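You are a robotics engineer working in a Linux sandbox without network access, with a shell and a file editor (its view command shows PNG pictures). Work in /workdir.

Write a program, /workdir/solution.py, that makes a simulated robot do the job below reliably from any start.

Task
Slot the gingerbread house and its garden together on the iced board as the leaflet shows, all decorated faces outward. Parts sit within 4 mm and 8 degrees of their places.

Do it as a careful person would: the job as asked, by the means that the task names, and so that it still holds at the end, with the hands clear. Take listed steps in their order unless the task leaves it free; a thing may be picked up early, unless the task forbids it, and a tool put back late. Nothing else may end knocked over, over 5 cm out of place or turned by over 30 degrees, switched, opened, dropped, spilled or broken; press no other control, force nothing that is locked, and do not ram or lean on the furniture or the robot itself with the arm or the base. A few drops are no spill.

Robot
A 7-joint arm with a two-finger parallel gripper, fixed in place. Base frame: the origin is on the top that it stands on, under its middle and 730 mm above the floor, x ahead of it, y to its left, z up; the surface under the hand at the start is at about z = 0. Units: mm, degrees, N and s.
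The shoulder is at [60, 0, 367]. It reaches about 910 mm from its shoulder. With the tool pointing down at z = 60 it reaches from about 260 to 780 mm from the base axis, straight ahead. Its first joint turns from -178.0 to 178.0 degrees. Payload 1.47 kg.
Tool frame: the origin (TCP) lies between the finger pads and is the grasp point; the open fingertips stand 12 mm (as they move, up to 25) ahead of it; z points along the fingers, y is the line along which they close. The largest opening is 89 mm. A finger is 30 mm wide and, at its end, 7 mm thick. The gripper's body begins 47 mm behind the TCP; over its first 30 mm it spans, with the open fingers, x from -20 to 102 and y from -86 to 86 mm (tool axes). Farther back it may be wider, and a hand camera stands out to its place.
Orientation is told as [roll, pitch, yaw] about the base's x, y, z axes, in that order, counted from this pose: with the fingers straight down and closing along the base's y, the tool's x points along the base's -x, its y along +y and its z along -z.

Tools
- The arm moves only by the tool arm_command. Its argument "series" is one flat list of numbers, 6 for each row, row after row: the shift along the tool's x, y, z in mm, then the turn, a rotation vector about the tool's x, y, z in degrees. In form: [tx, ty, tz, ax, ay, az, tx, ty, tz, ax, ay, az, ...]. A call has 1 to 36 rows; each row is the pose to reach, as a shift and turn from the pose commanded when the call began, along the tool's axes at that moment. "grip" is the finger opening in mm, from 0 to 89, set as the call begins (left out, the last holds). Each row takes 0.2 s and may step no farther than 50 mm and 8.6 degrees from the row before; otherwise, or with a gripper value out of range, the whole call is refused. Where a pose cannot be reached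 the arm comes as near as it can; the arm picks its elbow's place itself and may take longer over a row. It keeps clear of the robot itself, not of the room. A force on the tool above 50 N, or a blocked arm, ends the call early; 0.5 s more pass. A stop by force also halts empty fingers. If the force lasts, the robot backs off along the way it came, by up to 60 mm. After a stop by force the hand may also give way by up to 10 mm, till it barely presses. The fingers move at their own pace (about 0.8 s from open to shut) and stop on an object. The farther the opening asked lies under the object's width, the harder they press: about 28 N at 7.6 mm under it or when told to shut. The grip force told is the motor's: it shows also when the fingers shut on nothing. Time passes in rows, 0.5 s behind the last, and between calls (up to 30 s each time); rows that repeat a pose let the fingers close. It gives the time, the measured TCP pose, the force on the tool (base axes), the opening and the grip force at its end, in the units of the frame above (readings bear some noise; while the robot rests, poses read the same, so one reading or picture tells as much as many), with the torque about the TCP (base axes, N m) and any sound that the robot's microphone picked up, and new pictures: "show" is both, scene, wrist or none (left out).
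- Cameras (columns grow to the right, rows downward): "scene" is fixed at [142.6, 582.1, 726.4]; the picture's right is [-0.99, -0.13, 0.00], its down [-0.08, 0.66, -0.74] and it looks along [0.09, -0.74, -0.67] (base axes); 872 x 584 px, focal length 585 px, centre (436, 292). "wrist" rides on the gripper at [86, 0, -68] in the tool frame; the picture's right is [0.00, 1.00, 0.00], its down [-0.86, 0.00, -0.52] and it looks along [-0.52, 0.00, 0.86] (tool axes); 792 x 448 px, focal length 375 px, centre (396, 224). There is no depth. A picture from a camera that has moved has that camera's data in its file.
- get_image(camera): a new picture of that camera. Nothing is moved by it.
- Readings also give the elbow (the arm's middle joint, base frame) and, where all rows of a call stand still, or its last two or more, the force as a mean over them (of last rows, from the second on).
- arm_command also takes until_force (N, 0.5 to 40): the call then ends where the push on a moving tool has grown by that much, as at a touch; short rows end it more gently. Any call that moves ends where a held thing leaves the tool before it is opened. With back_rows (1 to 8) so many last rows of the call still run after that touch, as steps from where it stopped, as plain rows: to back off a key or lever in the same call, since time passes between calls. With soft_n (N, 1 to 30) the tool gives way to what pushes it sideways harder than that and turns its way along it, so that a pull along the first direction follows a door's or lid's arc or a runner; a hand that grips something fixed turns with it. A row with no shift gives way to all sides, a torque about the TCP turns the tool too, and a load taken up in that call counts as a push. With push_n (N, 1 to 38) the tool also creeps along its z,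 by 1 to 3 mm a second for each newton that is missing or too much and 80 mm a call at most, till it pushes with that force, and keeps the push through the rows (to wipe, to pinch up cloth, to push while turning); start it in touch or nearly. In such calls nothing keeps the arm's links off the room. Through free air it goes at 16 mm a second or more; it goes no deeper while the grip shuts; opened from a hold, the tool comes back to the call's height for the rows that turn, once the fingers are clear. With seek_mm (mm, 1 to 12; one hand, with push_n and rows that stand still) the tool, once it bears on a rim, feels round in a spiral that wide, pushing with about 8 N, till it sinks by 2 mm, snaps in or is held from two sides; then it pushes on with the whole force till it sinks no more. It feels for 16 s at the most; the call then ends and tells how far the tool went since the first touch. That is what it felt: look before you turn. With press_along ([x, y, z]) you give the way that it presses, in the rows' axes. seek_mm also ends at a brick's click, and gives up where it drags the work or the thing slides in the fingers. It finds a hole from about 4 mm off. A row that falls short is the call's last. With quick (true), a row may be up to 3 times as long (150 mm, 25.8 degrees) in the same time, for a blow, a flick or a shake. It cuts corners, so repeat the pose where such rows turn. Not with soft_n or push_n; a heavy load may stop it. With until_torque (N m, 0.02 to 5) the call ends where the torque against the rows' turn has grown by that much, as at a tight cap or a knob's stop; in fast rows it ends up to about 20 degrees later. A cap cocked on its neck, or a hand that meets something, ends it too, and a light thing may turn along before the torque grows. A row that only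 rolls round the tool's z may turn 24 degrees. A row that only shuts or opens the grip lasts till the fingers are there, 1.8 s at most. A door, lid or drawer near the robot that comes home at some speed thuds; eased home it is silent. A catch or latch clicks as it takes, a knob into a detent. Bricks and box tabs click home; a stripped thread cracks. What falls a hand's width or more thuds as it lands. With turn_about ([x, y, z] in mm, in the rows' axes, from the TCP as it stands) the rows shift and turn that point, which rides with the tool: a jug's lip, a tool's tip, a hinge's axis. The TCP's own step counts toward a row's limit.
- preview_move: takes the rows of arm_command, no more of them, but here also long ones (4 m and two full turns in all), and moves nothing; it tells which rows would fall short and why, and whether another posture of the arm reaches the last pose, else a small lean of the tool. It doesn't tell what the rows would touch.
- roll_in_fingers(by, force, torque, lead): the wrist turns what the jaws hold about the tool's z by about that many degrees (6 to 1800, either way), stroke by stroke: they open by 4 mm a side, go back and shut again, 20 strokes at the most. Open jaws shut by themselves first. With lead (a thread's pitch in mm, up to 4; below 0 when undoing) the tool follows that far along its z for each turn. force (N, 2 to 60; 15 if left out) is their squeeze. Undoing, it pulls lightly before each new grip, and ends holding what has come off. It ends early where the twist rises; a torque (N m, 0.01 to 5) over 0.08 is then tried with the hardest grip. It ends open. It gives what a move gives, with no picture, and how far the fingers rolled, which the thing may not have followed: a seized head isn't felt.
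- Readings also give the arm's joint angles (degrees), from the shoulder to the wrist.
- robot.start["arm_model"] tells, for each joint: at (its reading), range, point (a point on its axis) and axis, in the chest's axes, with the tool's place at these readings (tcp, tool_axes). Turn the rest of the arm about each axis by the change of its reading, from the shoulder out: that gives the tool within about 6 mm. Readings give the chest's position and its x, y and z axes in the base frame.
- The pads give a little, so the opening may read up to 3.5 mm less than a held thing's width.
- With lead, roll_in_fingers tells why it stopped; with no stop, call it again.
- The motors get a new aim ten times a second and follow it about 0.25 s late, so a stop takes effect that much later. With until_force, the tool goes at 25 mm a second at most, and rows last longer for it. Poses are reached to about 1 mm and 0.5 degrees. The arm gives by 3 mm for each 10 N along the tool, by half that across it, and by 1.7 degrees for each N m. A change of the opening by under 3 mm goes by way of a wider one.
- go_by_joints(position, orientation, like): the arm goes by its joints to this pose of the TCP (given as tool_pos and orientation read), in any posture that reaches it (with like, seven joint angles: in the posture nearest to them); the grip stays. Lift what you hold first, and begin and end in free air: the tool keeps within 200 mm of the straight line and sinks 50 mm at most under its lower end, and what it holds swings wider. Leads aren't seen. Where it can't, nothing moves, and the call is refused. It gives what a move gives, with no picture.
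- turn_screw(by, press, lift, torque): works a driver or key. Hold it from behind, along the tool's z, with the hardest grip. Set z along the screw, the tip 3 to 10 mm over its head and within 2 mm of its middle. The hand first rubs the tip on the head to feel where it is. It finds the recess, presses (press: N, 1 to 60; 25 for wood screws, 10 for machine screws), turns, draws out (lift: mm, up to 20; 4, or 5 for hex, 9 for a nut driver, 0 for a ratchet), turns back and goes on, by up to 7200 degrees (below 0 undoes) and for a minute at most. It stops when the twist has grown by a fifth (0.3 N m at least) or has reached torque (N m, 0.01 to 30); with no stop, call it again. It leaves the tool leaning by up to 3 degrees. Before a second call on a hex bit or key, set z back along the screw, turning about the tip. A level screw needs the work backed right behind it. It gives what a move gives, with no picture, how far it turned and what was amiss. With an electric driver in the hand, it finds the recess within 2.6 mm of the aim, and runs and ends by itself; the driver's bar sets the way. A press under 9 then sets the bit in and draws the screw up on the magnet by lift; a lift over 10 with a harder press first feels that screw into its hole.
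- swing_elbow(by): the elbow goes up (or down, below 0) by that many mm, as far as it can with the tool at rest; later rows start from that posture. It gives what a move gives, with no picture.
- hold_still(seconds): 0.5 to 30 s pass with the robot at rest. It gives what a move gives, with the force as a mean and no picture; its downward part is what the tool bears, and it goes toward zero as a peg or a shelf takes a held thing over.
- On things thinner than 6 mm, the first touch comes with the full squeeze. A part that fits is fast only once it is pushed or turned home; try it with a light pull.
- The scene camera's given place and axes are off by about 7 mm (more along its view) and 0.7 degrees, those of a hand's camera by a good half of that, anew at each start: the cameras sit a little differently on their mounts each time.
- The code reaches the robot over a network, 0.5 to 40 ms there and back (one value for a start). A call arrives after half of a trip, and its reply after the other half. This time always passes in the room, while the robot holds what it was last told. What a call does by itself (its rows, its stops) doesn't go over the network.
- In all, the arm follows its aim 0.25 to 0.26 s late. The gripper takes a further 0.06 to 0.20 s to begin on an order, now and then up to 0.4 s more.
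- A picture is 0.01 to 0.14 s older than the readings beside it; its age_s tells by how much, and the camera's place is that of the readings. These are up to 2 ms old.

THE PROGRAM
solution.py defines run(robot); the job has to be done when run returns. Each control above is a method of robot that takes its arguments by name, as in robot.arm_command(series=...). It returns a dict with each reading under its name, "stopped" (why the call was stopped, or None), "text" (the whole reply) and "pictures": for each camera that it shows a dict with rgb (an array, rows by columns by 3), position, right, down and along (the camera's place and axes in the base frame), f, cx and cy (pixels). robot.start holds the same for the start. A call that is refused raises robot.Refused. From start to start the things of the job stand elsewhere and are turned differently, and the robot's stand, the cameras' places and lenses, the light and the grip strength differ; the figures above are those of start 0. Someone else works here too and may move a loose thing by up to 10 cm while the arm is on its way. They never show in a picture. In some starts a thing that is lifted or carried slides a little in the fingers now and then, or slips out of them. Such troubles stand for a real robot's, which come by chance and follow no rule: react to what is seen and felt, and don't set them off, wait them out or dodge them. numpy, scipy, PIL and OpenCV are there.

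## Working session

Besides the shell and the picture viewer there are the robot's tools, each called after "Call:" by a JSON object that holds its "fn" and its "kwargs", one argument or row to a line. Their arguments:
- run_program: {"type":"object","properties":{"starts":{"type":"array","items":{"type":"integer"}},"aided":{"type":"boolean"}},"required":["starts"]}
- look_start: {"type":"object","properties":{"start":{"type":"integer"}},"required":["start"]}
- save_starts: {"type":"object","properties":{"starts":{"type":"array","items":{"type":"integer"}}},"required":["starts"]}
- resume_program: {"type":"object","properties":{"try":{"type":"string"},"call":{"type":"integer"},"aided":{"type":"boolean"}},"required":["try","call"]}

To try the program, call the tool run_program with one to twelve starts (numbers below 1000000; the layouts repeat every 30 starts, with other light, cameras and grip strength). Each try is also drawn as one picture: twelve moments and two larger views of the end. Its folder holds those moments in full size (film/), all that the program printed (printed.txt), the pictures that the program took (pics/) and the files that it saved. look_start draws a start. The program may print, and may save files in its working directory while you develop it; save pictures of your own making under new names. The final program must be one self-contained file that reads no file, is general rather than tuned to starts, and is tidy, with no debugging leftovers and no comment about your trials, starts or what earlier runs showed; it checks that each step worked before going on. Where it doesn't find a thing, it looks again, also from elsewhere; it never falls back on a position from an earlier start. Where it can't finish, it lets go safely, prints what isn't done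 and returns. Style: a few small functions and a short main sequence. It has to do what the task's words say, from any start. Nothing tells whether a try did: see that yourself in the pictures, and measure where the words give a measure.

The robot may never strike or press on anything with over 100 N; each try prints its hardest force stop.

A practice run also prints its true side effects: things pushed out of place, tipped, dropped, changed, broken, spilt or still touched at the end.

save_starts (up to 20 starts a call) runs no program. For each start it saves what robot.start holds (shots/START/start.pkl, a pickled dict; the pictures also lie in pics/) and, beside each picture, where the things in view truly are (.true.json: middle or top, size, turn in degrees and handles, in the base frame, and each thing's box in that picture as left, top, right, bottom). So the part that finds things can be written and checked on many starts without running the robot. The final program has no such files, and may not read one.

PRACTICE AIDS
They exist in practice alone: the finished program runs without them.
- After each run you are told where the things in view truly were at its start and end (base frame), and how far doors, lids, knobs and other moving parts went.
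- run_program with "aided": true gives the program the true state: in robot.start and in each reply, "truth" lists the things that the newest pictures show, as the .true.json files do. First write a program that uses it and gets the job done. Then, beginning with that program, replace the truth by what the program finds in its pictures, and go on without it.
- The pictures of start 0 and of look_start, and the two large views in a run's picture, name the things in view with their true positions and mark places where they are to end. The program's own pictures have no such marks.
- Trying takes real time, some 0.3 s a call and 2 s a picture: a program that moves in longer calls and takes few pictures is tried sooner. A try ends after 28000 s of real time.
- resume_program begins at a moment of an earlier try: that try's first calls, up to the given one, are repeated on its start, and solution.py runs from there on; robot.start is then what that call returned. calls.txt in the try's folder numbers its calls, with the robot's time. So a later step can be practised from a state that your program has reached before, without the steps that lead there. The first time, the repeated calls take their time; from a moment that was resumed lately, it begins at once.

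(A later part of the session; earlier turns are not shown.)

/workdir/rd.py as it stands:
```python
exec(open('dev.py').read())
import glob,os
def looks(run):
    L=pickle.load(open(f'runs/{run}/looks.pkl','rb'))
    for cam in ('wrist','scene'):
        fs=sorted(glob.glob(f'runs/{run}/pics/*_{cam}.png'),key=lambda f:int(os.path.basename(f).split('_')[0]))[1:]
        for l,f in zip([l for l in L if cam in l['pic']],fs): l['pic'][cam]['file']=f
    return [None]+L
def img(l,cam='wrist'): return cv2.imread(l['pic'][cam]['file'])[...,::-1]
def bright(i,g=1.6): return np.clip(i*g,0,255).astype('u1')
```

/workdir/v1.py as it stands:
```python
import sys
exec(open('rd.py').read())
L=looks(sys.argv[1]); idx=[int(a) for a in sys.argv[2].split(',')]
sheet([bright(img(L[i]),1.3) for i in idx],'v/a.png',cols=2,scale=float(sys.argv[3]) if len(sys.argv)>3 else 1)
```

```bash
cd /workdir && python3 v1.py 045_start218 44,53,55,56; sed -n '778,790p' runs/045_start218/calls.txt
```

```text
778 960.3 s arm_command
779 961.1 s arm_command
780 966.9 s arm_command
781 967.7 s arm_command
782 968.5 s arm_command
783 971.6 s arm_command
784 972.4 s arm_command
785 973.1 s arm_command
786 976.0 s arm_command
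787 976.8 s arm_command
788 977.5 s arm_command
789 978.2 s arm_command
790 980.3 s arm_command
```

View /workdir/v/a.png

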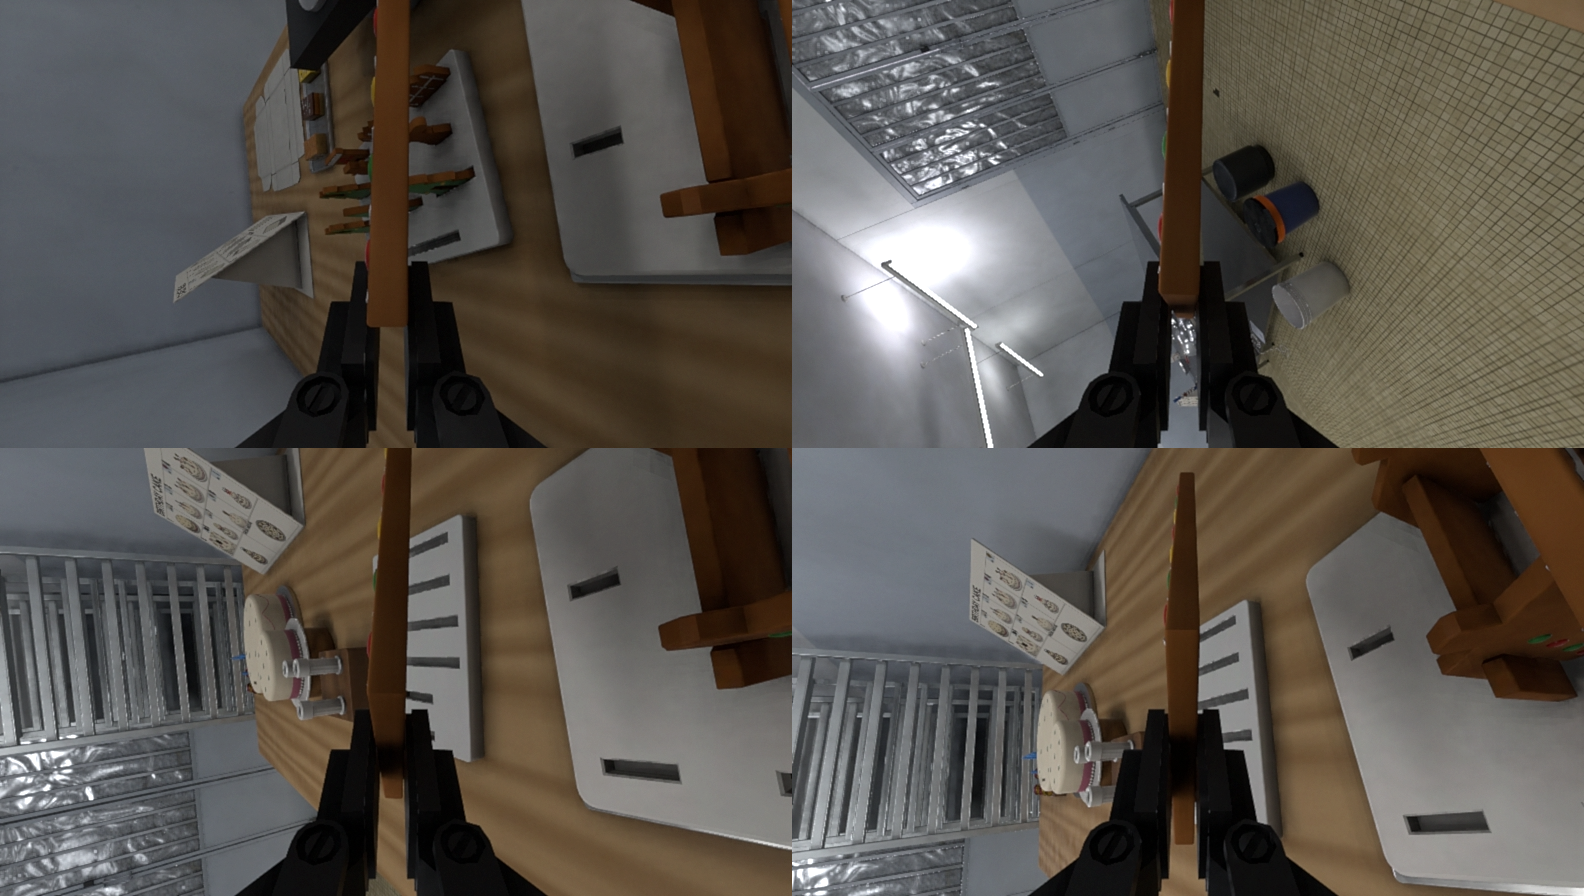

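```bash
cd /workdir && wc -l src/*.py && cat src/a_model.py src/c_arm.py
```

```text
  172 src/a_model.py
  238 src/b_vision.py
  216 src/c_arm.py
   32 src/collect.py
  119 src/d_plan.py
  325 src/e_task.py
   50 src/x_cap.py
   13 src/x_drag.py
   35 src/x_droop.py
   27 src/x_fault.py
   23 src/x_grip.py
   11 src/x_photo.py
   23 src/x_pinch.py
   20 src/x_plate.py
   20 src/x_prec.py
   23 src/x_prev.py
   32 src/x_prev2.py
   33 src/x_prev3.py
    1 src/x_resume.py
   15 src/x_soft.py
   37 src/x_tip.py
   84 src/z_dev.py
 1549 total
"""Slots the gingerbread house and its garden together on the iced board.

Lengths are in mm and angles in degrees. A pose is a 4 x 4 matrix.
"""
from contextlib import suppress
from dataclasses import dataclass, replace

import cv2
import numpy as np
from scipy.optimize import least_squares
from scipy.spatial.transform import Rotation

inv = np.linalg.inv
norm = np.linalg.norm


# ---------------------------------------------------------------- geometry

def pose(x=0.0, y=0.0, z=0.0, roll=0.0, pitch=0.0, yaw=0.0):
    m = np.eye(4)
    m[:3, :3] = Rotation.from_euler("xyz", [roll, pitch, yaw], degrees=True).as_matrix()
    m[:3, 3] = x, y, z
    return m


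def apply(m, points):
    return np.asarray(points, float) @ m[:3, :3].T + m[:3, 3]


def to_twist(m):
    """Shift and rotation vector of a pose."""
    return np.r_[m[:3, 3], Rotation.from_matrix(m[:3, :3]).as_rotvec(degrees=True)]


def from_twist(twist):
    m = np.eye(4)
    m[:3, :3] = Rotation.from_rotvec(twist[3:], degrees=True).as_matrix()
    m[:3, 3] = twist[:3]
    return m


def apart(a, b):
    """How far apart two poses are, with a degree counted as a millimetre."""
    return norm(to_twist(inv(a) @ b))


def shifted(m, shift):
    """The pose moved along the base axes."""
    return pose(*shift) @ m


def heading(vector):
    return np.degrees(np.arctan2(vector[1], vector[0]))


# ---------------------------------------------------------------- the kit

GREY, WOOD, BISCUIT, UNKNOWN = range(4)
THICKNESS = 8.0


def mirrored(*half):
    return np.array(list(half) + [(-x, z) for x, z in reversed(half)], float)


def tab(half_width):
    return (half_width - 1.5, 0), (half_width, 1.5), (half_width, 11)


def notches(depth):
    return (39, 0), (40.5, 1.5), (40.5, depth), (49.5, depth), (49.5, 1.5), (51, 0)


# A biscuit's frame: x across it, z up from its lowest point, the decorated face toward -y.
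WALL = mirrored(*tab(30), (65, 11), (65, 71), (51, 71), (49.5, 69.5), (49.5, 41), (40.5, 41),
                (40.5, 69.5), (39, 71))
GABLE = mirrored(*notches(30), (65, 0), (65, 55), (43, 77), (50, 84.5), (50, 88), (38.5, 99.5),
                 (35, 99.5), (28, 92), (6, 114), (4.5, 112.5), (4.5, 102))
RIDGE = mirrored(*notches(12), (75, 0), (75, 60), (6, 60), (4.5, 58.5), (4.5, 52))
ROOF = mirrored((75, 0), (75, 100))
CHIMNEY = mirrored((4.5, 24), (4.5, 12.5), (17, 0), (18, 0), (18, 51), (21, 51), (21, 60))
FORKED = mirrored(*tab(15), (28, 11), (28, 15), (16, 39.5), (22.5, 39.5), (22.5, 41), (12, 64),
                  (17, 64), (17, 66), (11.5, 78), (9, 79), (6, 79), (4.5, 77.5), (4.5, 45.5))
POINTED = mirrored((4.5, 36), (4.5, 1.5), (6, 0), (28, 0), (28, 4), (16, 28.5), (22.5, 28.5),
                   (22.5, 30), (12, 53), (16.5, 53), (16.5, 55), (2, 90))
FENCE = mirrored(*tab(20), (30, 11), (30, 37), (23, 46), (15.3, 37), (7.6, 46), (0.1, 37))
MAN = mirrored(*tab(12), (15, 12), (16.5, 17), (15, 23), (12, 27), (12, 31), (10, 31), (10, 42),
               (20, 44), (25, 47), (25.5, 51), (23, 55), (17, 56.5), (7, 56), (10, 59),
               (11.5, 65), (10, 71), (6, 75), (2, 76))
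SNOWMAN = mirrored(*tab(12), (14, 11), (18, 17), (20, 24), (18, 33), (14, 39), (9, 43), (12, 48),
                   (13, 54), (11, 60), (10, 62), (14.5, 62), (14.5, 66), (9.5, 66), (9.5, 78))


class Solid:
    """An outline in the x-z plane, thickened along y, with points sampled along its edges."""

    def __init__(self, kind, outline, thickness=THICKNESS, place=np.eye(4)):
        self.kind = kind
        faces = [np.insert(outline, 1, side * thickness / 2, axis=1) for side in (-1, 1)]
        self.faces = apply(place, faces)
        starts = np.vstack([*self.faces, self.faces[0]])
        spans = np.vstack([*np.roll(self.faces, -1, axis=1), self.faces[1]]) - starts
        counts = (norm(spans, axis=1) / 2.5).astype(int)
        shares = np.concatenate([(np.arange(n) + 0.5) / n for n in counts if n])
        spans = np.repeat(spans, counts, axis=0)
        self.points = np.repeat(starts, counts, axis=0) + spans * shares[:, None]
        self.tangents = spans / norm(spans, axis=1, keepdims=True)


def slab(half_x, half_y, bottom, top, radius):
    """A flat grey block with rounded corners."""
    turns = np.radians([quarter + a for quarter in (0, 90, 180, 270) for a in (0, 30, 60, 90)])
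    centres = np.repeat([(1, 1), (-1, 1), (-1, -1), (1, -1)], 4, axis=0) * [half_x - radius, half_y - radius]
    outline = centres + radius * np.c_[np.cos(turns), np.sin(turns)]
    return Solid(GREY, outline, top - bottom, pose(z=(top + bottom) / 2, roll=90))


@dataclass(eq=False)
class Stand:
    """The board or a rack."""
    name: str
    slabs: list
    top: float
    handle: tuple       # it can be slid by a fingertip in a slot at this (x, y), or at (-x, y)
    slots: tuple = ()   # those that help to find it, as (x, y, yaw, length)
    place: np.ndarray = None
    slid: float = 0.0   # how far the arm has slid its middle


@dataclass(eq=False)
class Part:
    name: str
    outline: np.ndarray
    stand: Stand        # what it stands on, None while it is held
    seat: np.ndarray    # its pose on that stand
    goal: np.ndarray    # its pose on the board
    depth: float        # how far the fingertips reach down over it
    travel: float       # how far it slides from the first touch to its place
    two_faced: bool = False

    def __post_init__(self):
        self.solid = Solid(BISCUIT, self.outline)
        self.height = self.outline[:, 1].max()


def make_kit():
    """The stands, and the parts in the leaflet's order."""
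    slots = [(side * x, y, yaw, length) for side in (-1, 1) for x, y, yaw, length in
             ((45, 30, 90, 61), (122, 30, 0, 31), (115, -82.4, 0, 41), (42, -82.4, 0, 25))]
    board = Stand("board", [slab(165, 117.5, 0, 3.2, 3), slab(157.6, 110.2, 3, 17.7, 10)], 19, (122, 30), slots)
    large = Stand("large rack", [slab(87.3, 112.3, 0, 17.9, 6)], 18, (45, 97.5))
    small = Stand("small rack", [slab(124.2, 89.9, 0, 17.9, 6)], 18, (55, 72))
    roof = pose(80, 0, 64.7, roll=-45, yaw=90)
    parts = [
        Part("left wall", WALL, large, pose(0, -97.5, 7), pose(-45, 30, 8, yaw=-90), 18, 11),
        Part("right wall", WALL, large, pose(0, -58.5, 7), pose(45, 30, 8, yaw=90), 18, 11),
        Part("window gable", GABLE, large, pose(0, 97.5, 6), pose(0, 75, 19, yaw=180), 32, 60),
        Part("door gable", GABLE, large, pose(0, 58.5, 6), pose(0, -15, 19), 32, 60),
        Part("ridge", RIDGE, small, pose(0, 72, 6), pose(0, 30, 107, yaw=90), 20, 24, True),
        Part("right roof", ROOF, large, pose(0, 19.5, 6), pose(y=30) @ roof, 20, 13),
        Part("left roof", ROOF, large, pose(0, -19.5, 6), pose(y=30, yaw=180) @ roof, 20, 13),
        Part("chimney", CHIMNEY, small, pose(85, -72, 6), pose(0, 30, 135), 16, 32, True),
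        Part("left forked tree", FORKED, small, pose(85, 24, 7), pose(-122, 30, 8), 25, 11, True),
        Part("right forked tree", FORKED, small, pose(85, -24, 7), pose(122, 30, 8), 25, 11, True),
        Part("left pointed tree", POINTED, small, pose(-85, 24, 6), pose(-122, 30, 19, yaw=90), 20, 68, True),
        Part("right pointed tree", POINTED, small, pose(0, 24, 6), pose(122, 30, 19, yaw=90), 20, 68, True),
        Part("left fence", FENCE, small, pose(-85, -72, 7), pose(-115, -82.4, 8), 16, 11, True),
        Part("right fence", FENCE, small, pose(0, -72, 7), pose(115, -82.4, 8), 16, 11, True),
        Part("gingerbread man", MAN, small, pose(-85, -24, 6), pose(-42, -82.4, 8), 22, 11),
        Part("snowman", SNOWMAN, small, pose(0, -24, 6), pose(42, -82.4, 8), 22, 11),
    ]
    return [board, large, small], parts


# ---------------------------------------------------------------- the arm

SHOULDER = np.array([60.0, 0.0, 367.0])
FINGERS_DOWN = pose(pitch=180)
WRIST, FINGERTIP = 247.0, 25.0     # behind and ahead of the TCP
RING = 330.0                       # the wrist's radius while the arm swings or the hand turns
CRUISE = 310.0                     # the TCP's height while it does
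SLACK = 7.0                        # by how much the open fingers are wider than a part
BRISK = 45.0                       # mm a row


class Failure(Exception):
    """The job cannot be finished."""


class Trouble(Failure):
    """A step did not work, and may be tried again."""


def tool_pose(reply):
    return pose(*reply["tool_pos"], *reply["orientation"]) @ FINGERS_DOWN


def to_polar(tool):
    """The wrist's azimuth, radius and height, and the tool's lean, roll and yaw against that azimuth."""
    wrist = apply(tool, [0, 0, -WRIST]) - SHOULDER * [1, 1, 0]
    lean, roll, yaw = Rotation.from_matrix((tool @ FINGERS_DOWN)[:3, :3]).as_euler("yxz", degrees=True)
    yaw = (yaw - heading(wrist) + roll / 2) % 360 - roll / 2    # it wraps round where the last joint ends
    return np.array([heading(wrist), norm(wrist[:2]), wrist[2], lean, roll, yaw])


def from_polar(azimuth, radius, height, lean=0.0, roll=0.0, yaw=180.0):
    """At yaw 180 the camera is on the outside, and the last joint in the middle of its range."""
    return (pose(*SHOULDER[:2], yaw=azimuth) @ pose(radius, 0, height, roll=roll, yaw=yaw)
            @ pose(pitch=lean) @ FINGERS_DOWN @ pose(z=WRIST))


def raised(tool, height):
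    """The pose lifted till the TCP is at that height, or as far as the arm reaches."""
    _, radius, wrist_height = to_polar(tool)[:3]
    ceiling = SHOULDER[2] + np.sqrt(max(630 ** 2 - (radius - 76) ** 2, 0))
    return shifted(tool, [0, 0, max(0, min(height - tool[2, 3], ceiling - wrist_height))])


def line(start, end, step=BRISK):
    """Poses along the straight way from start (left out) to end."""
    twist = to_twist(inv(start) @ end)
    count = int(max(1, np.ceil(norm(twist[:3]) / step), np.ceil(norm(twist[3:]) / 8)))
    return [start @ from_twist(twist * (i + 1) / count) for i in range(count)]


def spaced(path, step):
    """The poses, with as many between them as that step needs."""
    return path[:1] + [p for a, b in zip(path, path[1:]) for p in line(a, b, step)]


def series(start, path):
    """The poses as the robot takes them; a turn that passes half a circle goes on counting."""
    rows = [np.zeros(6)]
    for twist in (to_twist(inv(start) @ p) for p in path):
        other_way = twist * np.repeat([1, 1 - 360 / max(norm(twist[3:]), 1e-9)], 3)
        rows.append(min(twist, other_way, key=lambda row: norm(row - rows[-1])))
    return np.ravel(rows[1:]).tolist()


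def arc(start, end):
    """Poses from one polar form (left out) to another."""
    def spread(count):
        return [from_polar(*form) for form in np.linspace(start, end, count)]

    rough = spread(11)
    count = 10 * max(max(norm(t[:3]) / 42, norm(t[3:]) / 7.5)
                     for t in (to_twist(inv(a) @ b) for a, b in zip(rough, rough[1:])))
    return spread(int(count) + 2)[1:]


def stops(start, target, height):
    """The way at that height from above start to above target, in polar form; a long one goes by the ring.

    It spares a hanging roof: the tool keeps its lean all round the ring, and changes it only while it is rolled.
    """
    first, last = to_polar(raised(start, height)), to_polar(raised(target, height))
    if abs(first[4]) > 45 > abs(last[4]):
        return stops(target, start, height)[::-1]
    forms, turn = [first], abs(last[5] - first[5])
    if abs(last[0] - first[0]) > 30 or turn > 40:
        on_ring = to_polar(raised(from_polar(0, RING, first[2], first[3]), height))
        for azimuth, yaw in np.linspace(first[::5], last[::5], 2 + int(turn * abs(first[3]) / 1500)):
            forms.append(np.r_[azimuth, on_ring[1:5], np.clip(yaw, 30, 330)])
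    if abs(last[4]) > 45 > abs(first[4]):
        forms.append(np.r_[last[:3], first[3], last[4:]])
    return [*forms, last]


class Arm:
    """Keeps the pose that the arm is at, and the one it was told: each move misses by a little, and anew."""

    def __init__(self, robot):
        self.robot = robot
        self.note(robot.start)
        self.aim = self.at
        self.missed = []    # poses that it has failed to get to, with nothing in the way

    def note(self, reply):
        self.reply, self.at = reply, tool_pose(reply)
        if "heard: crash" in reply["text"]:
            self.aim = self.at
            raise Failure("something has broken")
        return reply

    def arrived(self, target):
        error = to_twist(inv(target) @ self.at)
        there = not self.reply["stopped"] and norm(error) < 8
        self.aim = target @ from_twist(0.2 * error) if there else self.at
        if not there and "blocked" in (self.reply["stopped"] or "blocked"):
            self.missed.append(target)
        return there

    def follow(self, path, step=BRISK, **options):
        """Runs along the poses; tells whether it got to the last one without a stop."""
        path = spaced([self.aim, *path], step)[1:]
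        for first in range(0, len(path), 36):
            rows = path[first:first + 36]
            self.note(self.robot.arm_command(series=series(self.aim, rows), **options))
            if not self.arrived(rows[-1]):
                return False
        return True

    def nearest(self, path):
        """The index of the pose that is nearest to the tool."""
        return int(np.argmin([apart(self.at, p) for p in path]))

    def rise(self, height, step=BRISK):
        return self.follow([shifted(self.aim, [0, 0, height])], step)

    def swing_to(self, form):
        """By the joints to a polar form, with the elbow on top."""
        target, last_joint = from_polar(*form), np.clip(180 - form[5] - form[4] / 2, -170, 170)
        angles = Rotation.from_matrix((target @ FINGERS_DOWN)[:3, :3]).as_euler("xyz", degrees=True)
        try:
            self.note(self.robot.go_by_joints(position=target[:3, 3].tolist(), orientation=angles.tolist(),
                                              like=[form[0], 0, 0, 120, 0, 60, last_joint]))
        except self.robot.Refused:
            return self.follow(arc(to_polar(self.aim), np.array(form)))
        return self.arrived(target)

    def travel(self, target, height=CRUISE, step=BRISK):
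        """Up to that height, around the base and down to the target; tells whether it got there."""
        first, *forms, last = stops(self.aim, target, height)
        if norm(from_polar(*first) - self.aim) > 5:
            self.follow([from_polar(*first)], step)
        if not all(self.swing_to(form) for form in forms):
            return False
        above = self.follow(arc(to_polar(self.aim), last), step) if step < BRISK else self.swing_to(last)
        return above and (norm(target - self.aim) < 1 or self.follow([target], step))

    def reaches(self, path, height=CRUISE):
        """Asks the robot whether it could travel to the first of the poses and run along the others."""
        if any(apart(p, missed) < 12 for p in path for missed in self.missed):
            return False
        forms = stops(self.aim, path[0], height)
        legs = [arc(a, b) for a, b in zip(forms, forms[1:])]
        stride = int(np.ceil(sum(map(len, legs)) / (36 - len(legs) - len(path))))
        way = [p for leg in legs for p in leg[::-stride][::-1]] + path
        try:
            return "would fall short" not in self.robot.preview_move(series=series(self.aim, way))["text"]
        except self.robot.Refused:
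            return False

    def grip(self, opening):
        return self.note(self.robot.arm_command(series=[0.0] * 6, grip=opening))

    def straddle(self, target, opening):
        """Lowers the open fingers over a standing part; tells whether they got to the target."""
        self.follow([shifted(target, [0, 0, 70])])
        if not self.follow([target], 5, until_force=3.5):
            # The part may lean in its slot: wider fingers get round its top and stand it up.
            round_top = shifted(target, [0, 0, max(self.at[2, 3] - target[2, 3] - 8, 0)])
            self.rise(8)
            self.grip(opening + 18)
            self.follow([round_top], 5, until_force=3.5)
            self.grip(opening)
            if not self.follow([target], 5, until_force=3.5):
                return False
        return norm(self.at - target) < 1.8 or self.follow([target])

    def squeeze(self, readings=2):
        """The grip force, as the mean of so many readings."""
        more = [self.robot.arm_command(series=[0.0] * 6) for _ in range(readings - 1)]
        return np.mean([reply["grip_force"] for reply in (self.reply, *more)])

    def pinch(self, width, force):
        """Closes on a biscuit with about that force; tells whether one is held.

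        The fingers land anywhere within a millimetre of the opening asked, and asking for nearly a
        millimetre under the width brings a squeeze that breaks it. So it takes many gentle goes.
        """
        free = width + 1.5
        for attempt in range(100):
            reply = self.grip(max(free - 0.7, width - min(0.53 + 0.012 * attempt, 0.75)))
            free = min(free, reply["grip_width"])
            enough = force * (1 - max(attempt - 15, 0) / 300)
            log("    pinch", reply["grip_width"], reply["grip_force"])
            if free < width - 1.1 and reply["grip_force"] < 1:
                return False
            if enough < reply["grip_force"] < 7 and self.squeeze() > enough:
                return True
            self.grip(width + 4 + 0.37 * attempt % 2)
        return False

    def look(self):
        self.note(self.robot.arm_command(series=[0.0] * 6, show="wrist"))
        fingers = [(finger(side, self.reply["grip_width"]), self.at, -np.inf) for side in (-1, 1)]
        return View(self.reply["pictures"]["wrist"], fingers)
```

```bash
cd /workdir && cat src/d_plan.py
```

```text
# ---------------------------------------------------------------- planning a transfer

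# The shut hand as boxes in the tool frame: x from, x to, half its y, z from, z to.
HAND = np.array([(-15, 15, 7, -18, 25), (-11, 11, 14, -18, 15), (-10, 10, 25, -47, -18), (-10, 10, 38, -47, -27),
                 (-10, 10, 53, -60, -33), (-20, 20, 48, -77, -47), (-37, 37, 48, -160, -77),
                 (-62, 105, 13, -120, -82), (65, 105, 38, -100, -47), (-48, 48, 41, -290, -160)], float)
PLINTH = slab(145, 178, 60, 110, 10).points + [-7, 68, 0]
HALF_TURN = pose(yaw=180)


@dataclass
class Plan:
    grasp: np.ndarray           # the tool's pose in the part's frame
    seat: np.ndarray            # where the part goes
    way_out: list               # the part's poses against its old seat
    way_in: list                # and against its new one, from hovering to seated
    way_off: tuple = ()         # the opened tool's poses in the part's frame, before it rises
    cost: float = 0.0
    force: float = 2.9
    height: float = CRUISE
    step: float = BRISK
    opening: float = THICKNESS + SLACK
    hooked: bool = False


def upright_plans(part, seats, travel):
    """Ways to take a part by its top and to lower it into one of the seats."""
    ways = [pose(z=16)], [pose(z=travel + 50), pose(z=travel + 3), pose(z=-1)]
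    for seat in seats:
        for side in (0, 180):
            for lean in range(-50, 51, 5):
                tip = pose(z=part.height - part.depth, pitch=lean)
                camera_low = max(0, lean * (1 if side else -1) - 10)
                yield Plan(tip @ pose(z=FINGERTIP, yaw=side) @ FINGERS_DOWN, seat, *ways,
                           cost=0.1 * abs(lean) + 0.3 * camera_low)


def roof_plans(part, end):
    """Ways to lay a roof on the house, held by the overhang at one end (1 or -1 along its x).

    A pinch so far off the middle cannot hold it upright. So it is pivoted on its far corner till it hangs,
    and brought in flatter than the gables till its far hole rests on its tab.
    """
    flip = pose(yaw=90 - 90 * end)
    grasp = flip @ pose(66, 0, 48, pitch=33) @ pose(z=FINGERTIP) @ FINGERS_DOWN
    way_out = [flip @ pose(slide - 75, 0, lift, pitch=-tilt) @ pose(75) @ flip for tilt, slide, lift in
               ((2, 0.1, 0), (5.5, 0.8, 0), (10, 15, 0), (18, 45, 0), (26, 70, 0), (34, 92, 0), (42, 112, 0),
                (50, 130, 0), (54, 130, 16), (62, 225, 110))]
    hole = pose(-49 * end, 4, 69)
    way_in = [hole @ pose(0, -gap, up, roll=-flatter, yaw=-raised_end * end) @ inv(hole)
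              for flatter, raised_end, gap, up in
              ((16, 8, 75, 20), (14, 8, 17, 1.5), (11, 8, 9, 1), (7, 8, 4, 0.3), (0, 7.5, 2.5, 0.3),
               (0, 0, -0.7, 0.5))]
    way_off = grasp @ pose(z=-52), pose(0, -18, 4) @ grasp @ pose(z=-52), way_in[0] @ grasp
    yield Plan(grasp, part.goal, way_out, way_in, way_off, force=4.2, height=455, step=13, hooked=True)


def undoing(plan, seat):
    """The plan that puts a part back into the seat from which that plan has taken it."""
    way_in = [pose(z=50) @ plan.way_out[-1], *(pose(z=3 * plan.hooked) @ p for p in plan.way_out[::-1]), pose()]
    return replace(plan, seat=seat, way_in=way_in[plan.hooked:], way_off=(), hooked=False)


def nudge_plans(stand, x, distance):
    """Ways to slide a stand back by that distance at that x, with the corner of one finger pad in a slot.

    The hand is rolled so that the other finger stays above the stand, which turns about a point off its other end.
    """
    end = 1 if x > 0 else -1
    motion = pose(-150 * end, yaw=end * np.degrees(distance / (abs(x) + 150))) @ pose(150 * end)
    slot = pose(end * stand.handle[0], stand.handle[1] + 0.7, stand.top - 8, roll=10)
    for side in (0, 180):
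        for lean in (-35, -25, 25, 35):
            corner = slot @ pose(7 * np.sign(lean), pitch=lean)
            yield Plan(corner @ pose(-15 * np.sign(lean), 28.5, 22.7, yaw=side) @ FINGERS_DOWN, motion,
                       [], [pose(z=60), pose()], cost=0.1 * abs(lean), opening=50)


def crowding(part, place):
    """By how much a part at that place is too near the arm's plinth for the hand."""
    x, y, z = apply(place, [0, 0, part.height - part.depth])
    return 234 - 0.8 * min(z, 62) - x if -135 < y < 272 else 0.0


def clearance(tool, opening, points):
    """The gap between the hand and the nearest of the points."""
    x, y, z = apply(inv(tool), points).T[:, :, None]
    gaps = np.array([np.maximum(HAND[:, 0] - x, x - HAND[:, 1]), abs(y) - HAND[:, 2] - opening / 2,
                     np.maximum(HAND[:, 3] - z, z - HAND[:, 4])])
    return (norm(np.maximum(gaps, 0), axis=0) + np.minimum(gaps.max(axis=0), 0)).min()


def swings_clear(part, plan, source, stand):
    """Whether the carried part keeps off the arm's own column."""
    start, target = source @ plan.way_out[-1], stand.place @ plan.seat @ plan.way_in[0]
    forms = stops(start @ plan.grasp, target @ plan.grasp, plan.height)
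    return all(norm(apply(tool @ inv(plan.grasp), part.solid.points[::4])[:, :2] - SHOULDER[:2], axis=1).min() > 110
               for a, b in zip(forms, forms[1:]) for tool in arc(a, b))


def ease(tool):
    """How far a pose lies inside the arm's reach, roughly in mm."""
    _, radius, height, _, roll, yaw = to_polar(tool)
    return min((radius - 195) / 2, (710 - np.hypot(radius, min(height - SHOULDER[2], 0) or
                                                   height + 110 - SHOULDER[2])) / 2, 170 - abs(yaw + roll / 2 - 180))


def ranked(plans, source, stand, others):
    """The plans in which the hand meets none of the other parts, those with the most room at both ends first."""
    points = np.vstack([apply(p.stand.place @ p.seat, p.solid.points[::2]) for p in others])
    scored = []
    for plan in plans:
        tools = source @ plan.grasp, stand.place @ plan.seat @ plan.grasp
        gap, plinth_gap = (min(clearance(tool, plan.opening, cloud) for tool in tools) for cloud in (points, PLINTH))
        if gap > 0:
            scored.append((min(15, 3 * gap, 3 * plinth_gap, *map(ease, tools)) - plan.cost, plan))
    return [plan for _, plan in sorted(scored, key=lambda entry: -entry[0])]
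```

```bash
cd /workdir && cat src/e_task.py src/z_dev.py mk.sh
```

```text
# ---------------------------------------------------------------- the job

OFFSETS = np.mgrid[-6:6.1:0.3, -3:3.1:0.3].reshape(2, -1).T    # along and across a slot


def odds_around(offset):
    """How likely a slot that is expected at that offset is to be at each of the OFFSETS."""
    return (1 + norm((OFFSETS - offset) / [3, 2.2], axis=1) ** 2) ** -3


def overview(stand, yaw=180):
    """A pose from which the wrist camera takes in a whole stand."""
    offset = stand.place[:2, 3] - SHOULDER[:2]
    lean = np.clip((norm(offset) - 400) / 12, 0, 25) if yaw == 180 else 10
    radius = norm(offset) + (38 - 9 * lean) * (yaw == 180)
    return from_polar(heading(offset), np.clip(radius, 225, 640), 540, lean, 0, yaw)


class Builder:
    def __init__(self, robot):
        self.arm = Arm(robot)
        self.stands, self.parts = make_kit()
        self.board = self.stands[0]
        self.eyes = Eyes(self.stands, self.parts)
        self.held, self.hold = None, None    # the part in the fingers and its pose in the tool frame
        self.way_back = None                 # the stand and the plan by which to put it back

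    def survey(self):
        """Finds the board and the racks, and calibrates the wrist camera on them."""
        arm, views = self.arm, []
        arm.travel(from_polar(to_polar(arm.at)[0], RING, 647), 400)
        for azimuth in np.array([-66, -22, 22, 66]) * (1 if arm.at[1, 3] < 0 else -1):
            arm.swing_to([azimuth, 248, 647, 33, 0, 180])
            views.append(arm.look())
        for stand in self.stands:
            self.eyes.search(views, stand)
        arm.grip(THICKNESS + SLACK)
        for stand in sorted(self.stands, key=lambda s: norm(s.place[:2, 3] - arm.at[:2, 3])):
            for yaw in (90, 180, 270) if stand is self.board else (180,):
                arm.travel(overview(stand, yaw))
                views.append(arm.look())
        self.eyes.fit(views, self.stands, (14, 7, 3, 2.5), calibrate=True)
        log("survey", to_twist(self.eyes.mount), [self.eyes.agreement(views[4:], s) for s in self.stands])

    def look(self):
        """A picture in which a held part does not count as scenery."""
        view = self.arm.look()
        if self.held:
            view.hidden.append((self.held.solid, self.arm.at @ self.hold, -np.inf))
        return view

    def find_again(self, stand, height=CRUISE):
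        """Finds a stand near its last place, from up to three sides."""
        views, before = [], stand.place
        for yaw in (180, 90, 270):
            self.arm.travel(raised(overview(stand, yaw), height), height)
            views.append(self.look())
            self.eyes.search(views, stand)
            self.eyes.fit(views, [stand], (3, 2.5))
            log("  find again", stand.name, self.eyes.agreement(views, stand), to_twist(inv(before) @ stand.place)[[0, 1, 5]])
            if self.eyes.agreement(views, stand) > 0.62:
                return
            stand.place = before
        raise Trouble(f"the {stand.name} is not to be found")

    def hover(self, stand, tool, height=CRUISE, step=BRISK):
        """Takes the tool to a pose on a stand, and gives the picture by which it has corrected the stand's place.

        Before it goes down, it looks whether the stand is still there.
        """
        arm = self.arm
        for share in (0.5, 0.35, 0.35):
            target, there = stand.place @ tool, True
            if apart(arm.at, target) > 20:
                if not arm.travel(raised(target, height), height, step):
                    raise Trouble(f"the arm did not get over the {stand.name}")
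                view = self.look()
                log("  high", stand.name, self.eyes.covers(view, stand), self.eyes.agreement([view], stand, within=4))
                there = not self.eyes.covers(view, stand) or self.eyes.agreement([view], stand, within=4) > 0.25
            if there:
                if not arm.follow([target], step):
                    raise Trouble(f"the arm did not get down to the {stand.name}")
                view = self.look()
                if not self.eyes.covers(view, stand) or self.eyes.correct(view, stand, share):
                    return view
            self.find_again(stand, height)
        raise Trouble(f"the {stand.name} is not seen from above")

    def stage(self, stand):
        """Waits between that stand and the board, in a posture from which both are easy to reach."""
        azimuth = np.mean([heading(s.place[:2, 3] - SHOULDER[:2]) for s in (stand, self.board)])
        self.arm.travel(from_polar(azimuth, RING, CRUISE + WRIST))

    def can_follow(self, plan, source, stand):
        """Whether the arm reaches all of a plan with a little to spare, also after a roof has drooped."""
        grasps = [plan.grasp] + [inv(drooped(inv(plan.grasp), 15))] * plan.hooked
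        taking = [source @ p @ plan.grasp for p in (pose(z=100), pose(), *plan.way_out)]
        putting = [p @ grasp for grasp in grasps for p in plan.way_in] + list(plan.way_off)
        return (self.arm.reaches([pose(-3) @ stand.place @ plan.seat @ p for p in putting], plan.height)
                and self.arm.reaches([pose(-3) @ p for p in taking]))

    def choose(self, thing, source, stand, plans):
        """The best of the plans by which the arm can move a part or a stand from source; or None."""
        others = [p for p in self.parts if p is not thing]
        for plan in ranked(plans, source, stand, others)[:40]:
            if (thing is stand or swings_clear(thing, plan, source, stand)) and self.can_follow(plan, source, stand):
                log(thing.name, "plan 0 lean", to_polar(plan.grasp)[3:5])
                return plan
        return None

    def pick(self, part, plan):
        arm, stand = self.arm, part.stand
        arm.grip(plan.opening)
        self.hover(stand, part.seat @ pose(z=100) @ plan.grasp)
        source = stand.place @ part.seat
        log("  there", part, source)
        target = source @ plan.grasp
        if not arm.straddle(target, plan.opening):
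            raise Trouble(f"the fingers met something above the {part.name}")
        if not arm.pinch(THICKNESS, plan.force):
            raise Trouble(f"the fingers get no hold of the {part.name}")
        log("  grasp", to_twist(inv(target) @ arm.at), arm.reply["grip_force"])
        in_plane = to_twist(inv(arm.at) @ target) * [1, 0, 1, 0, 1, 0]
        self.held, self.hold = part, from_twist(in_plane) @ inv(plan.grasp)
        self.way_back = stand, undoing(plan, part.seat)
        part.stand = None
        if plan.hooked:
            shifts = np.arange(-3.5, 3.5, 0.1) * np.sign(plan.grasp[0, 3])
            self.hold = self.eyes.roof_hold(arm.look(), arm.at, [self.hold @ pose(shift) for shift in shifts])
            log("  shift", part, arm.at @ self.hold)
        arm.follow([source @ p @ inv(self.hold) for p in plan.way_out], 5)

    def feel_in(self, tools, across):
        """Slides the held part home along these poses of the tool, or comes back to the first.

        The pinch is too light to force a chamfer, so where the part catches, it backs off and tries again
        at the likeliest offset, along the two axes given, that is left.
        """
        arm, tools = self.arm, spaced(tools, 0.7)
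        first = deepest = caught = 0
        odds = odds_around([0, 0])
        while caught < 25:
            offset = OFFSETS[odds.argmax()]
            path = [shifted(tool, across @ offset) for tool in tools]
            arm.follow([path[first]], 5, until_force=3)
            arm.follow(path[first + 1:], until_force=2)
            reached = arm.nearest(path)
            tried = (apply(arm.at, [0, 0, 60]) - apply(tools[reached], [0, 0, 60])) @ across
            log("  feel", tried, reached, len(path))
            if reached >= len(path) - 5:
                return True
            if reached > deepest + 5:
                deepest, odds, caught = reached, odds_around(offset), 0
            odds *= 1 - 0.55 * np.exp(-norm(OFFSETS - tried, axis=1) ** 2)
            first, caught = max(reached - 5, 0), caught + 1
            arm.follow([path[first]])
        arm.follow(path[first::-1])
        return False

    def hook(self, tools):
        """Gets a roof's far hole over its tab. A roof that rests on top of the tab prises at the fingers."""
        arm = self.arm
        arm.follow(tools[:1], 5, until_force=3)
        free = arm.squeeze(3)
        caught = arm.follow(tools[1:], 1.2, until_force=3) and arm.squeeze(3) < free + 0.8
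        log("  hook", caught, free, arm.reply["grip_force"])
        return caught

    def try_seat(self, stand, plan, along):
        """One go at seating the held part, so far along its slot, begun with a look from above."""
        arm, part, seat = self.arm, self.held, plan.seat @ pose(along)
        view = self.hover(stand, seat @ plan.way_in[0] @ inv(self.hold), plan.height, plan.step)
        log("  held", part, arm.at @ self.hold, arm.reply["grip_force"])
        if arm.squeeze() < 1:
            self.held, part.stand = None, self.way_back[0]
            raise Trouble(f"the {part.name} slipped out of the fingers")
        if plan.hooked:
            self.hold = self.eyes.roof_hold(view, arm.at, [drooped(self.hold, a) for a in np.arange(25, -25, -0.1)])
            log("  droop", part, arm.at @ self.hold, to_twist(self.hold @ plan.grasp)[4])
        # A roof is aimed a little high: its far corner meets the ridge, which guides it down to its place.
        place, hold = stand.place @ seat, drooped(self.hold, 2.2 * plan.hooked)
        tools = [place @ p @ inv(hold) for p in plan.way_in]
        if plan.hooked:
            seated = self.hook(tools[1:4]) and self.feel_in(tools[4:], place[:3, [2, 0]])
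        else:
            seated = self.feel_in(tools[1:], place[:3, :2])
        if not seated:
            way = spaced(tools, 4)
            arm.follow(way[arm.nearest(way)::-1])
        return seated

    def insert(self, stand, plan):
        arm, part = self.arm, self.held
        alongs = (0, 1.6, -1.6, 0, 3, -3) if plan.hooked else (0, 0, 4, -4, 0)
        if not any(self.try_seat(stand, plan, along) for along in alongs):
            raise Trouble(f"the {part.name} does not go in")
        arm.grip(THICKNESS + SLACK - 2)
        part.stand, part.seat, self.held = stand, plan.seat, None
        arm.follow([stand.place @ plan.seat @ p for p in plan.way_off], 5, until_force=4)
        arm.rise(40, 10)
        arm.rise(60)
        self.confirm(part)

    def confirm(self, part):
        """Checks that a part is seen where it was put, if need be from elsewhere too."""
        for yaw in (None, 180, 90, 270):
            if yaw:
                self.arm.travel(overview(part.stand, yaw) @ pose(60))
                self.arm.grip(70)
            view = self.look()
            log("  placed", part, part.stand.place @ part.seat, self.eyes.shows(view, part))
            if self.eyes.shows(view, part):
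                return
        part.stand = None
        raise Failure(f"the {part.name} is not seen where it was put")

    def nudge(self, stand, x, distance):
        """Slides a stand away from the arm, by about that distance at that x."""
        arm = self.arm
        self.stage(stand)
        plan = self.choose(stand, stand.place, stand, nudge_plans(stand, x, distance))
        if not plan or stand.slid + plan.seat[1, 3] > 45:
            raise Trouble(f"the {stand.name} is too near the arm, and cannot be slid back")
        arm.grip(plan.opening)
        self.hover(stand, pose(z=100) @ plan.grasp)
        before, along_finger = stand.place, [pose(0, -0.18 * z, z) for z in (13, 0)]
        if self.feel_in([stand.place @ p @ plan.grasp for p in along_finger], stand.place[:3, :2]):
            grasp = inv(stand.place) @ arm.aim
            arm.follow([stand.place @ plan.seat @ pose(y=2) @ grasp], 2, until_force=20)
            log("  pushed", distance, arm.reply["contact_force"], arm.reply["grip_width"], arm.reply["grip_force"])
            stand.place = arm.at @ inv(grasp) @ pose(y=-2)
            arm.follow([stand.place @ p @ grasp for p in along_finger[::-1]], 2)
        arm.rise(80)
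        self.find_again(stand)
        stand.slid += (inv(before) @ stand.place)[1, 3]

    def make_room(self, parts):
        """Slides the board back till the hand fits between the arm's plinth and these parts' places."""
        for _ in range(6):
            lack, x = max((crowding(part, self.board.place @ part.goal), part.goal[0, 3]) for part in parts)
            log("room", lack, x)
            if lack < 1:
                return
            self.nudge(self.board, x, lack + 7)
        raise Trouble("the board stays too near the arm")

    def roof_plan(self, roof):
        """A plan for a roof, which is first stood the other way round in its rack where the arm needs that."""
        rack = roof.stand
        seats = [roof.seat] + [pose(0, y, 6, yaw=yaw) for y in (19.5, roof.seat[1, 3]) for yaw in (180, 0)]
        self.stage(rack)
        for end in (1, -1):    # the end toward the board first: nothing unknown stands there
            for seat in seats:
                plan = self.choose(roof, rack.place @ seat, self.board, roof_plans(roof, end * round(seat[0, 0])))
                if plan and seat is roof.seat:
                    return plan
                detour = plan and self.choose(roof, rack.place @ roof.seat, rack, upright_plans(roof, [seat], 12))
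                if detour:
                    self.pick(roof, detour)
                    self.insert(rack, detour)
                    return plan
        raise Trouble(f"the arm does not reach the {roof.name} and its place")

    def upright_plan(self, part):
        """A plan for any other part, whose rack is first slid back where the arm needs that."""
        rack, seats = part.stand, [part.goal] + [part.goal @ HALF_TURN] * part.two_faced
        for _ in range(4):
            self.stage(rack)
            source = rack.place @ part.seat
            plan = self.choose(part, source, self.board, upright_plans(part, seats, part.travel))
            if plan:
                return plan
            self.nudge(rack, part.seat[0, 3], max(crowding(part, source), 8) + 4)
        raise Trouble(f"the arm does not reach the {part.name} and its place")

    def fit_in(self, part):
        plan = self.roof_plan(part) if part.outline is ROOF else self.upright_plan(part)
        self.pick(part, plan)
        self.insert(self.board, plan)

    def let_go(self):
        """Frees the hand: a held part goes back into its rack, or failing that is set down where it touches."""
        arm = self.arm
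        if self.held:
            with suppress(Trouble):
                return self.insert(*self.way_back)
        part, self.held = self.held, None
        if part:
            arm.follow([shifted(arm.aim, [0, 0, FINGERTIP + 25 - arm.aim[2, 3]])], 2, until_force=2.5)
        arm.grip(max(THICKNESS + SLACK, min(arm.reply["grip_width"], 89)))
        arm.rise(80, 10)
        if part:
            raise Failure(f"the {part.name} has had to be set down")

    def persist(self, step, *arguments):
        """Does a step; where it goes wrong, frees the hand and does it again."""
        for _ in range(2):
            try:
                return step(*arguments)
            except Trouble as trouble:
                print(f"Trying again: {trouble}")
                self.let_go()
        return step(*arguments)


def run(robot):
    builder = Builder(robot)
    house, garden, front = builder.parts[:8], builder.parts[8:], builder.parts[12:]
    try:
        builder.survey()
        for part in house:
            builder.persist(builder.fit_in, part)
        builder.persist(builder.make_room, front)
        for part in garden:
            builder.persist(builder.fit_in, part)
        builder.find_again(builder.board)
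    except Failure as failure:
        print(f"Not finished: {failure}.")
        with suppress(Failure):
            builder.let_go()
    for part in builder.parts:
        if part.stand is not builder.board:
            print(f"Not done: the {part.name}")


import pickle
_LOG=[]; _LOOKS=[]; _B=[]; _STATES=[]; _TRUTH=[None]
RESUME=None
def _fmt(a):
    if isinstance(a,(float,np.floating)): return '%.2f'%a
    if isinstance(a,(list,tuple,np.ndarray)): return '['+' '.join(_fmt(b) for b in a)+']'
    return str(a)
def _versus(part,at):
    c=apply(at,[0,0,part.height/2]); T=[t for t in _TRUTH[0] or [] if t['name']!='iced board' and abs(max(t['size'])-max(part.height,np.ptp(part.outline[:,0])))<12]
    if not T: return '-'
    t=min(T,key=lambda t:norm(t['centre']-c))
    if norm(t['centre']-c)>60: return '-'
    return 'true'+_fmt(np.round((t['centre']-c)@at[:3,:3],1)).replace('0 ',' ').replace('0]',']')+' yaw %.0f tilt %s'%((t['yaw']-heading(at[:,0])+90)%180-90,t['tilt'])
def log(*a):
    a=list(a); b=_B[0]
    if len(a)>2 and isinstance(a[1],Part):
        a[1:3]=[_versus(a[1],a[2])]
    if a[0]=='    pinch':
        if 'pinch' in _LOG[-1]: _LOG[-1]+=' %.1f/%.1f'%tuple(a[1:]); return
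        a=['  pinch %.1f/%.1f'%tuple(a[1:])]
    _LOG.append('%6.1f c%d #%d '%(b.arm.reply['clock'],b.arm.robot.calls,len(_LOOKS))+' '.join(map(_fmt,a)))
class _Robot:
    def __init__(self,robot): self.r=robot; self.start=robot.start; self.Refused=robot.Refused; self.calls=RESUME['calls'] if RESUME else 0
    def __getattr__(self,name):
        def f(**k):
            self.calls+=1
            try: r=getattr(self.r,name)(**k)
            except self.Refused as e:
                self.calls-=1; log('  REFUSED',name,str(e)[:150]); raise
            t=r.get('text','')
            if name=='preview_move':
                if 'short' in t: log('  PREVIEW',len(k['series'])//6,t[t.find('(row'):][:75])
                return r
            if r.get('pictures') and r.get('truth'): _TRUTH[0]=r['truth']
            if 'heard' in t: log('  HEARD',t[t.index('heard'):][:60].replace('\n',' '))
            if 'reach' in t or 'short' in t: log('  SHORT',name,r['joint angles'],t[max(t.find('reach'),t.find('short'))-60:][:160].replace('\n',' '))
            elif r.get('stopped') and 'changed by' not in r['stopped']: log('  STOP',r['stopped'][:80],r['contact_force'])
            return r
        return f
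_init=Builder.__init__
def _i(self,robot): _init(self,robot); _B.append(self)
Builder.__init__=_i
def _state(b):
    return dict(places=[s.place for s in b.stands],parts=[(b.stands.index(p.stand) if p.stand else None,p.seat) for p in b.parts],load=b.hold if b.held else None,mount=b.eyes.mount,wood=b.eyes.wood,calls=b.arm.robot.calls)
_look=Arm.look
def _l(self,*a,**k):
    v=_look(self,*a,**k); b=_B[0]
    _LOOKS.append(dict(_state(b),at=self.at,grip=self.reply['grip_width'],q=self.reply['joint angles'],pic={c:{k:x for k,x in p.items() if k!='rgb'} for c,p in self.reply['pictures'].items()},truth=self.reply.get('truth')))
    return v
Arm.look=_l
_survey=Builder.survey
def _s(b):
    if not RESUME: return _survey(b)
    for s,p in zip(b.stands,RESUME['places']): s.place=np.array(p)
    for p,(k,seat) in zip(b.parts,RESUME['parts']): p.stand=b.stands[k]; p.seat=np.array(seat)
    b.eyes.mount=np.array(RESUME['mount']); b.eyes.wood=RESUME['wood']; log('resumed')
Builder.survey=_s
_fit_in=Builder.fit_in
STOP_AT=99
def _f(b,part):
    k=b.parts.index(part)
    if RESUME and k<RESUME['next']: return
    _STATES.append(dict(_state(b),next=k))
    if k>=STOP_AT: raise SystemExit
    return _fit_in(b,part)
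Builder.fit_in=_f
_swing=Arm.swing_to
def _sw(self,form):
    r=_swing(self,form); b=_B[0]
    if b.held and b.way_back[1].step<BRISK:
        h=b.eyes.roof_hold(self.look(),self.at,[drooped(b.hold,a) for a in np.arange(25,-25,-0.1)])
        log('  leg',np.round(form).astype(int).tolist(),to_twist(h@inv(b.hold))[4],self.reply['grip_force'])
    return r
Arm.swing_to=_sw
_run=run
def run(robot):
    import time; t0=time.process_time()
    try: _run(_Robot(robot))
    except SystemExit: pass
    finally:
        open('log.txt','w').write('\n'.join(_LOG)+'\n'); pickle.dump(_LOOKS,open('looks.pkl','wb')); pickle.dump(_STATES,open('states.pkl','wb'))
        print('cpu %.0f'%(time.process_time()-t0),'clock',_B[0].arm.reply['clock'],'last:',_LOG[-1][:150] if _LOG else '')
cat src/a_model.py src/b_vision.py src/c_arm.py src/d_plan.py src/e_task.py src/z_dev.py $@ > solution.py; python3 -c "import solution"
```

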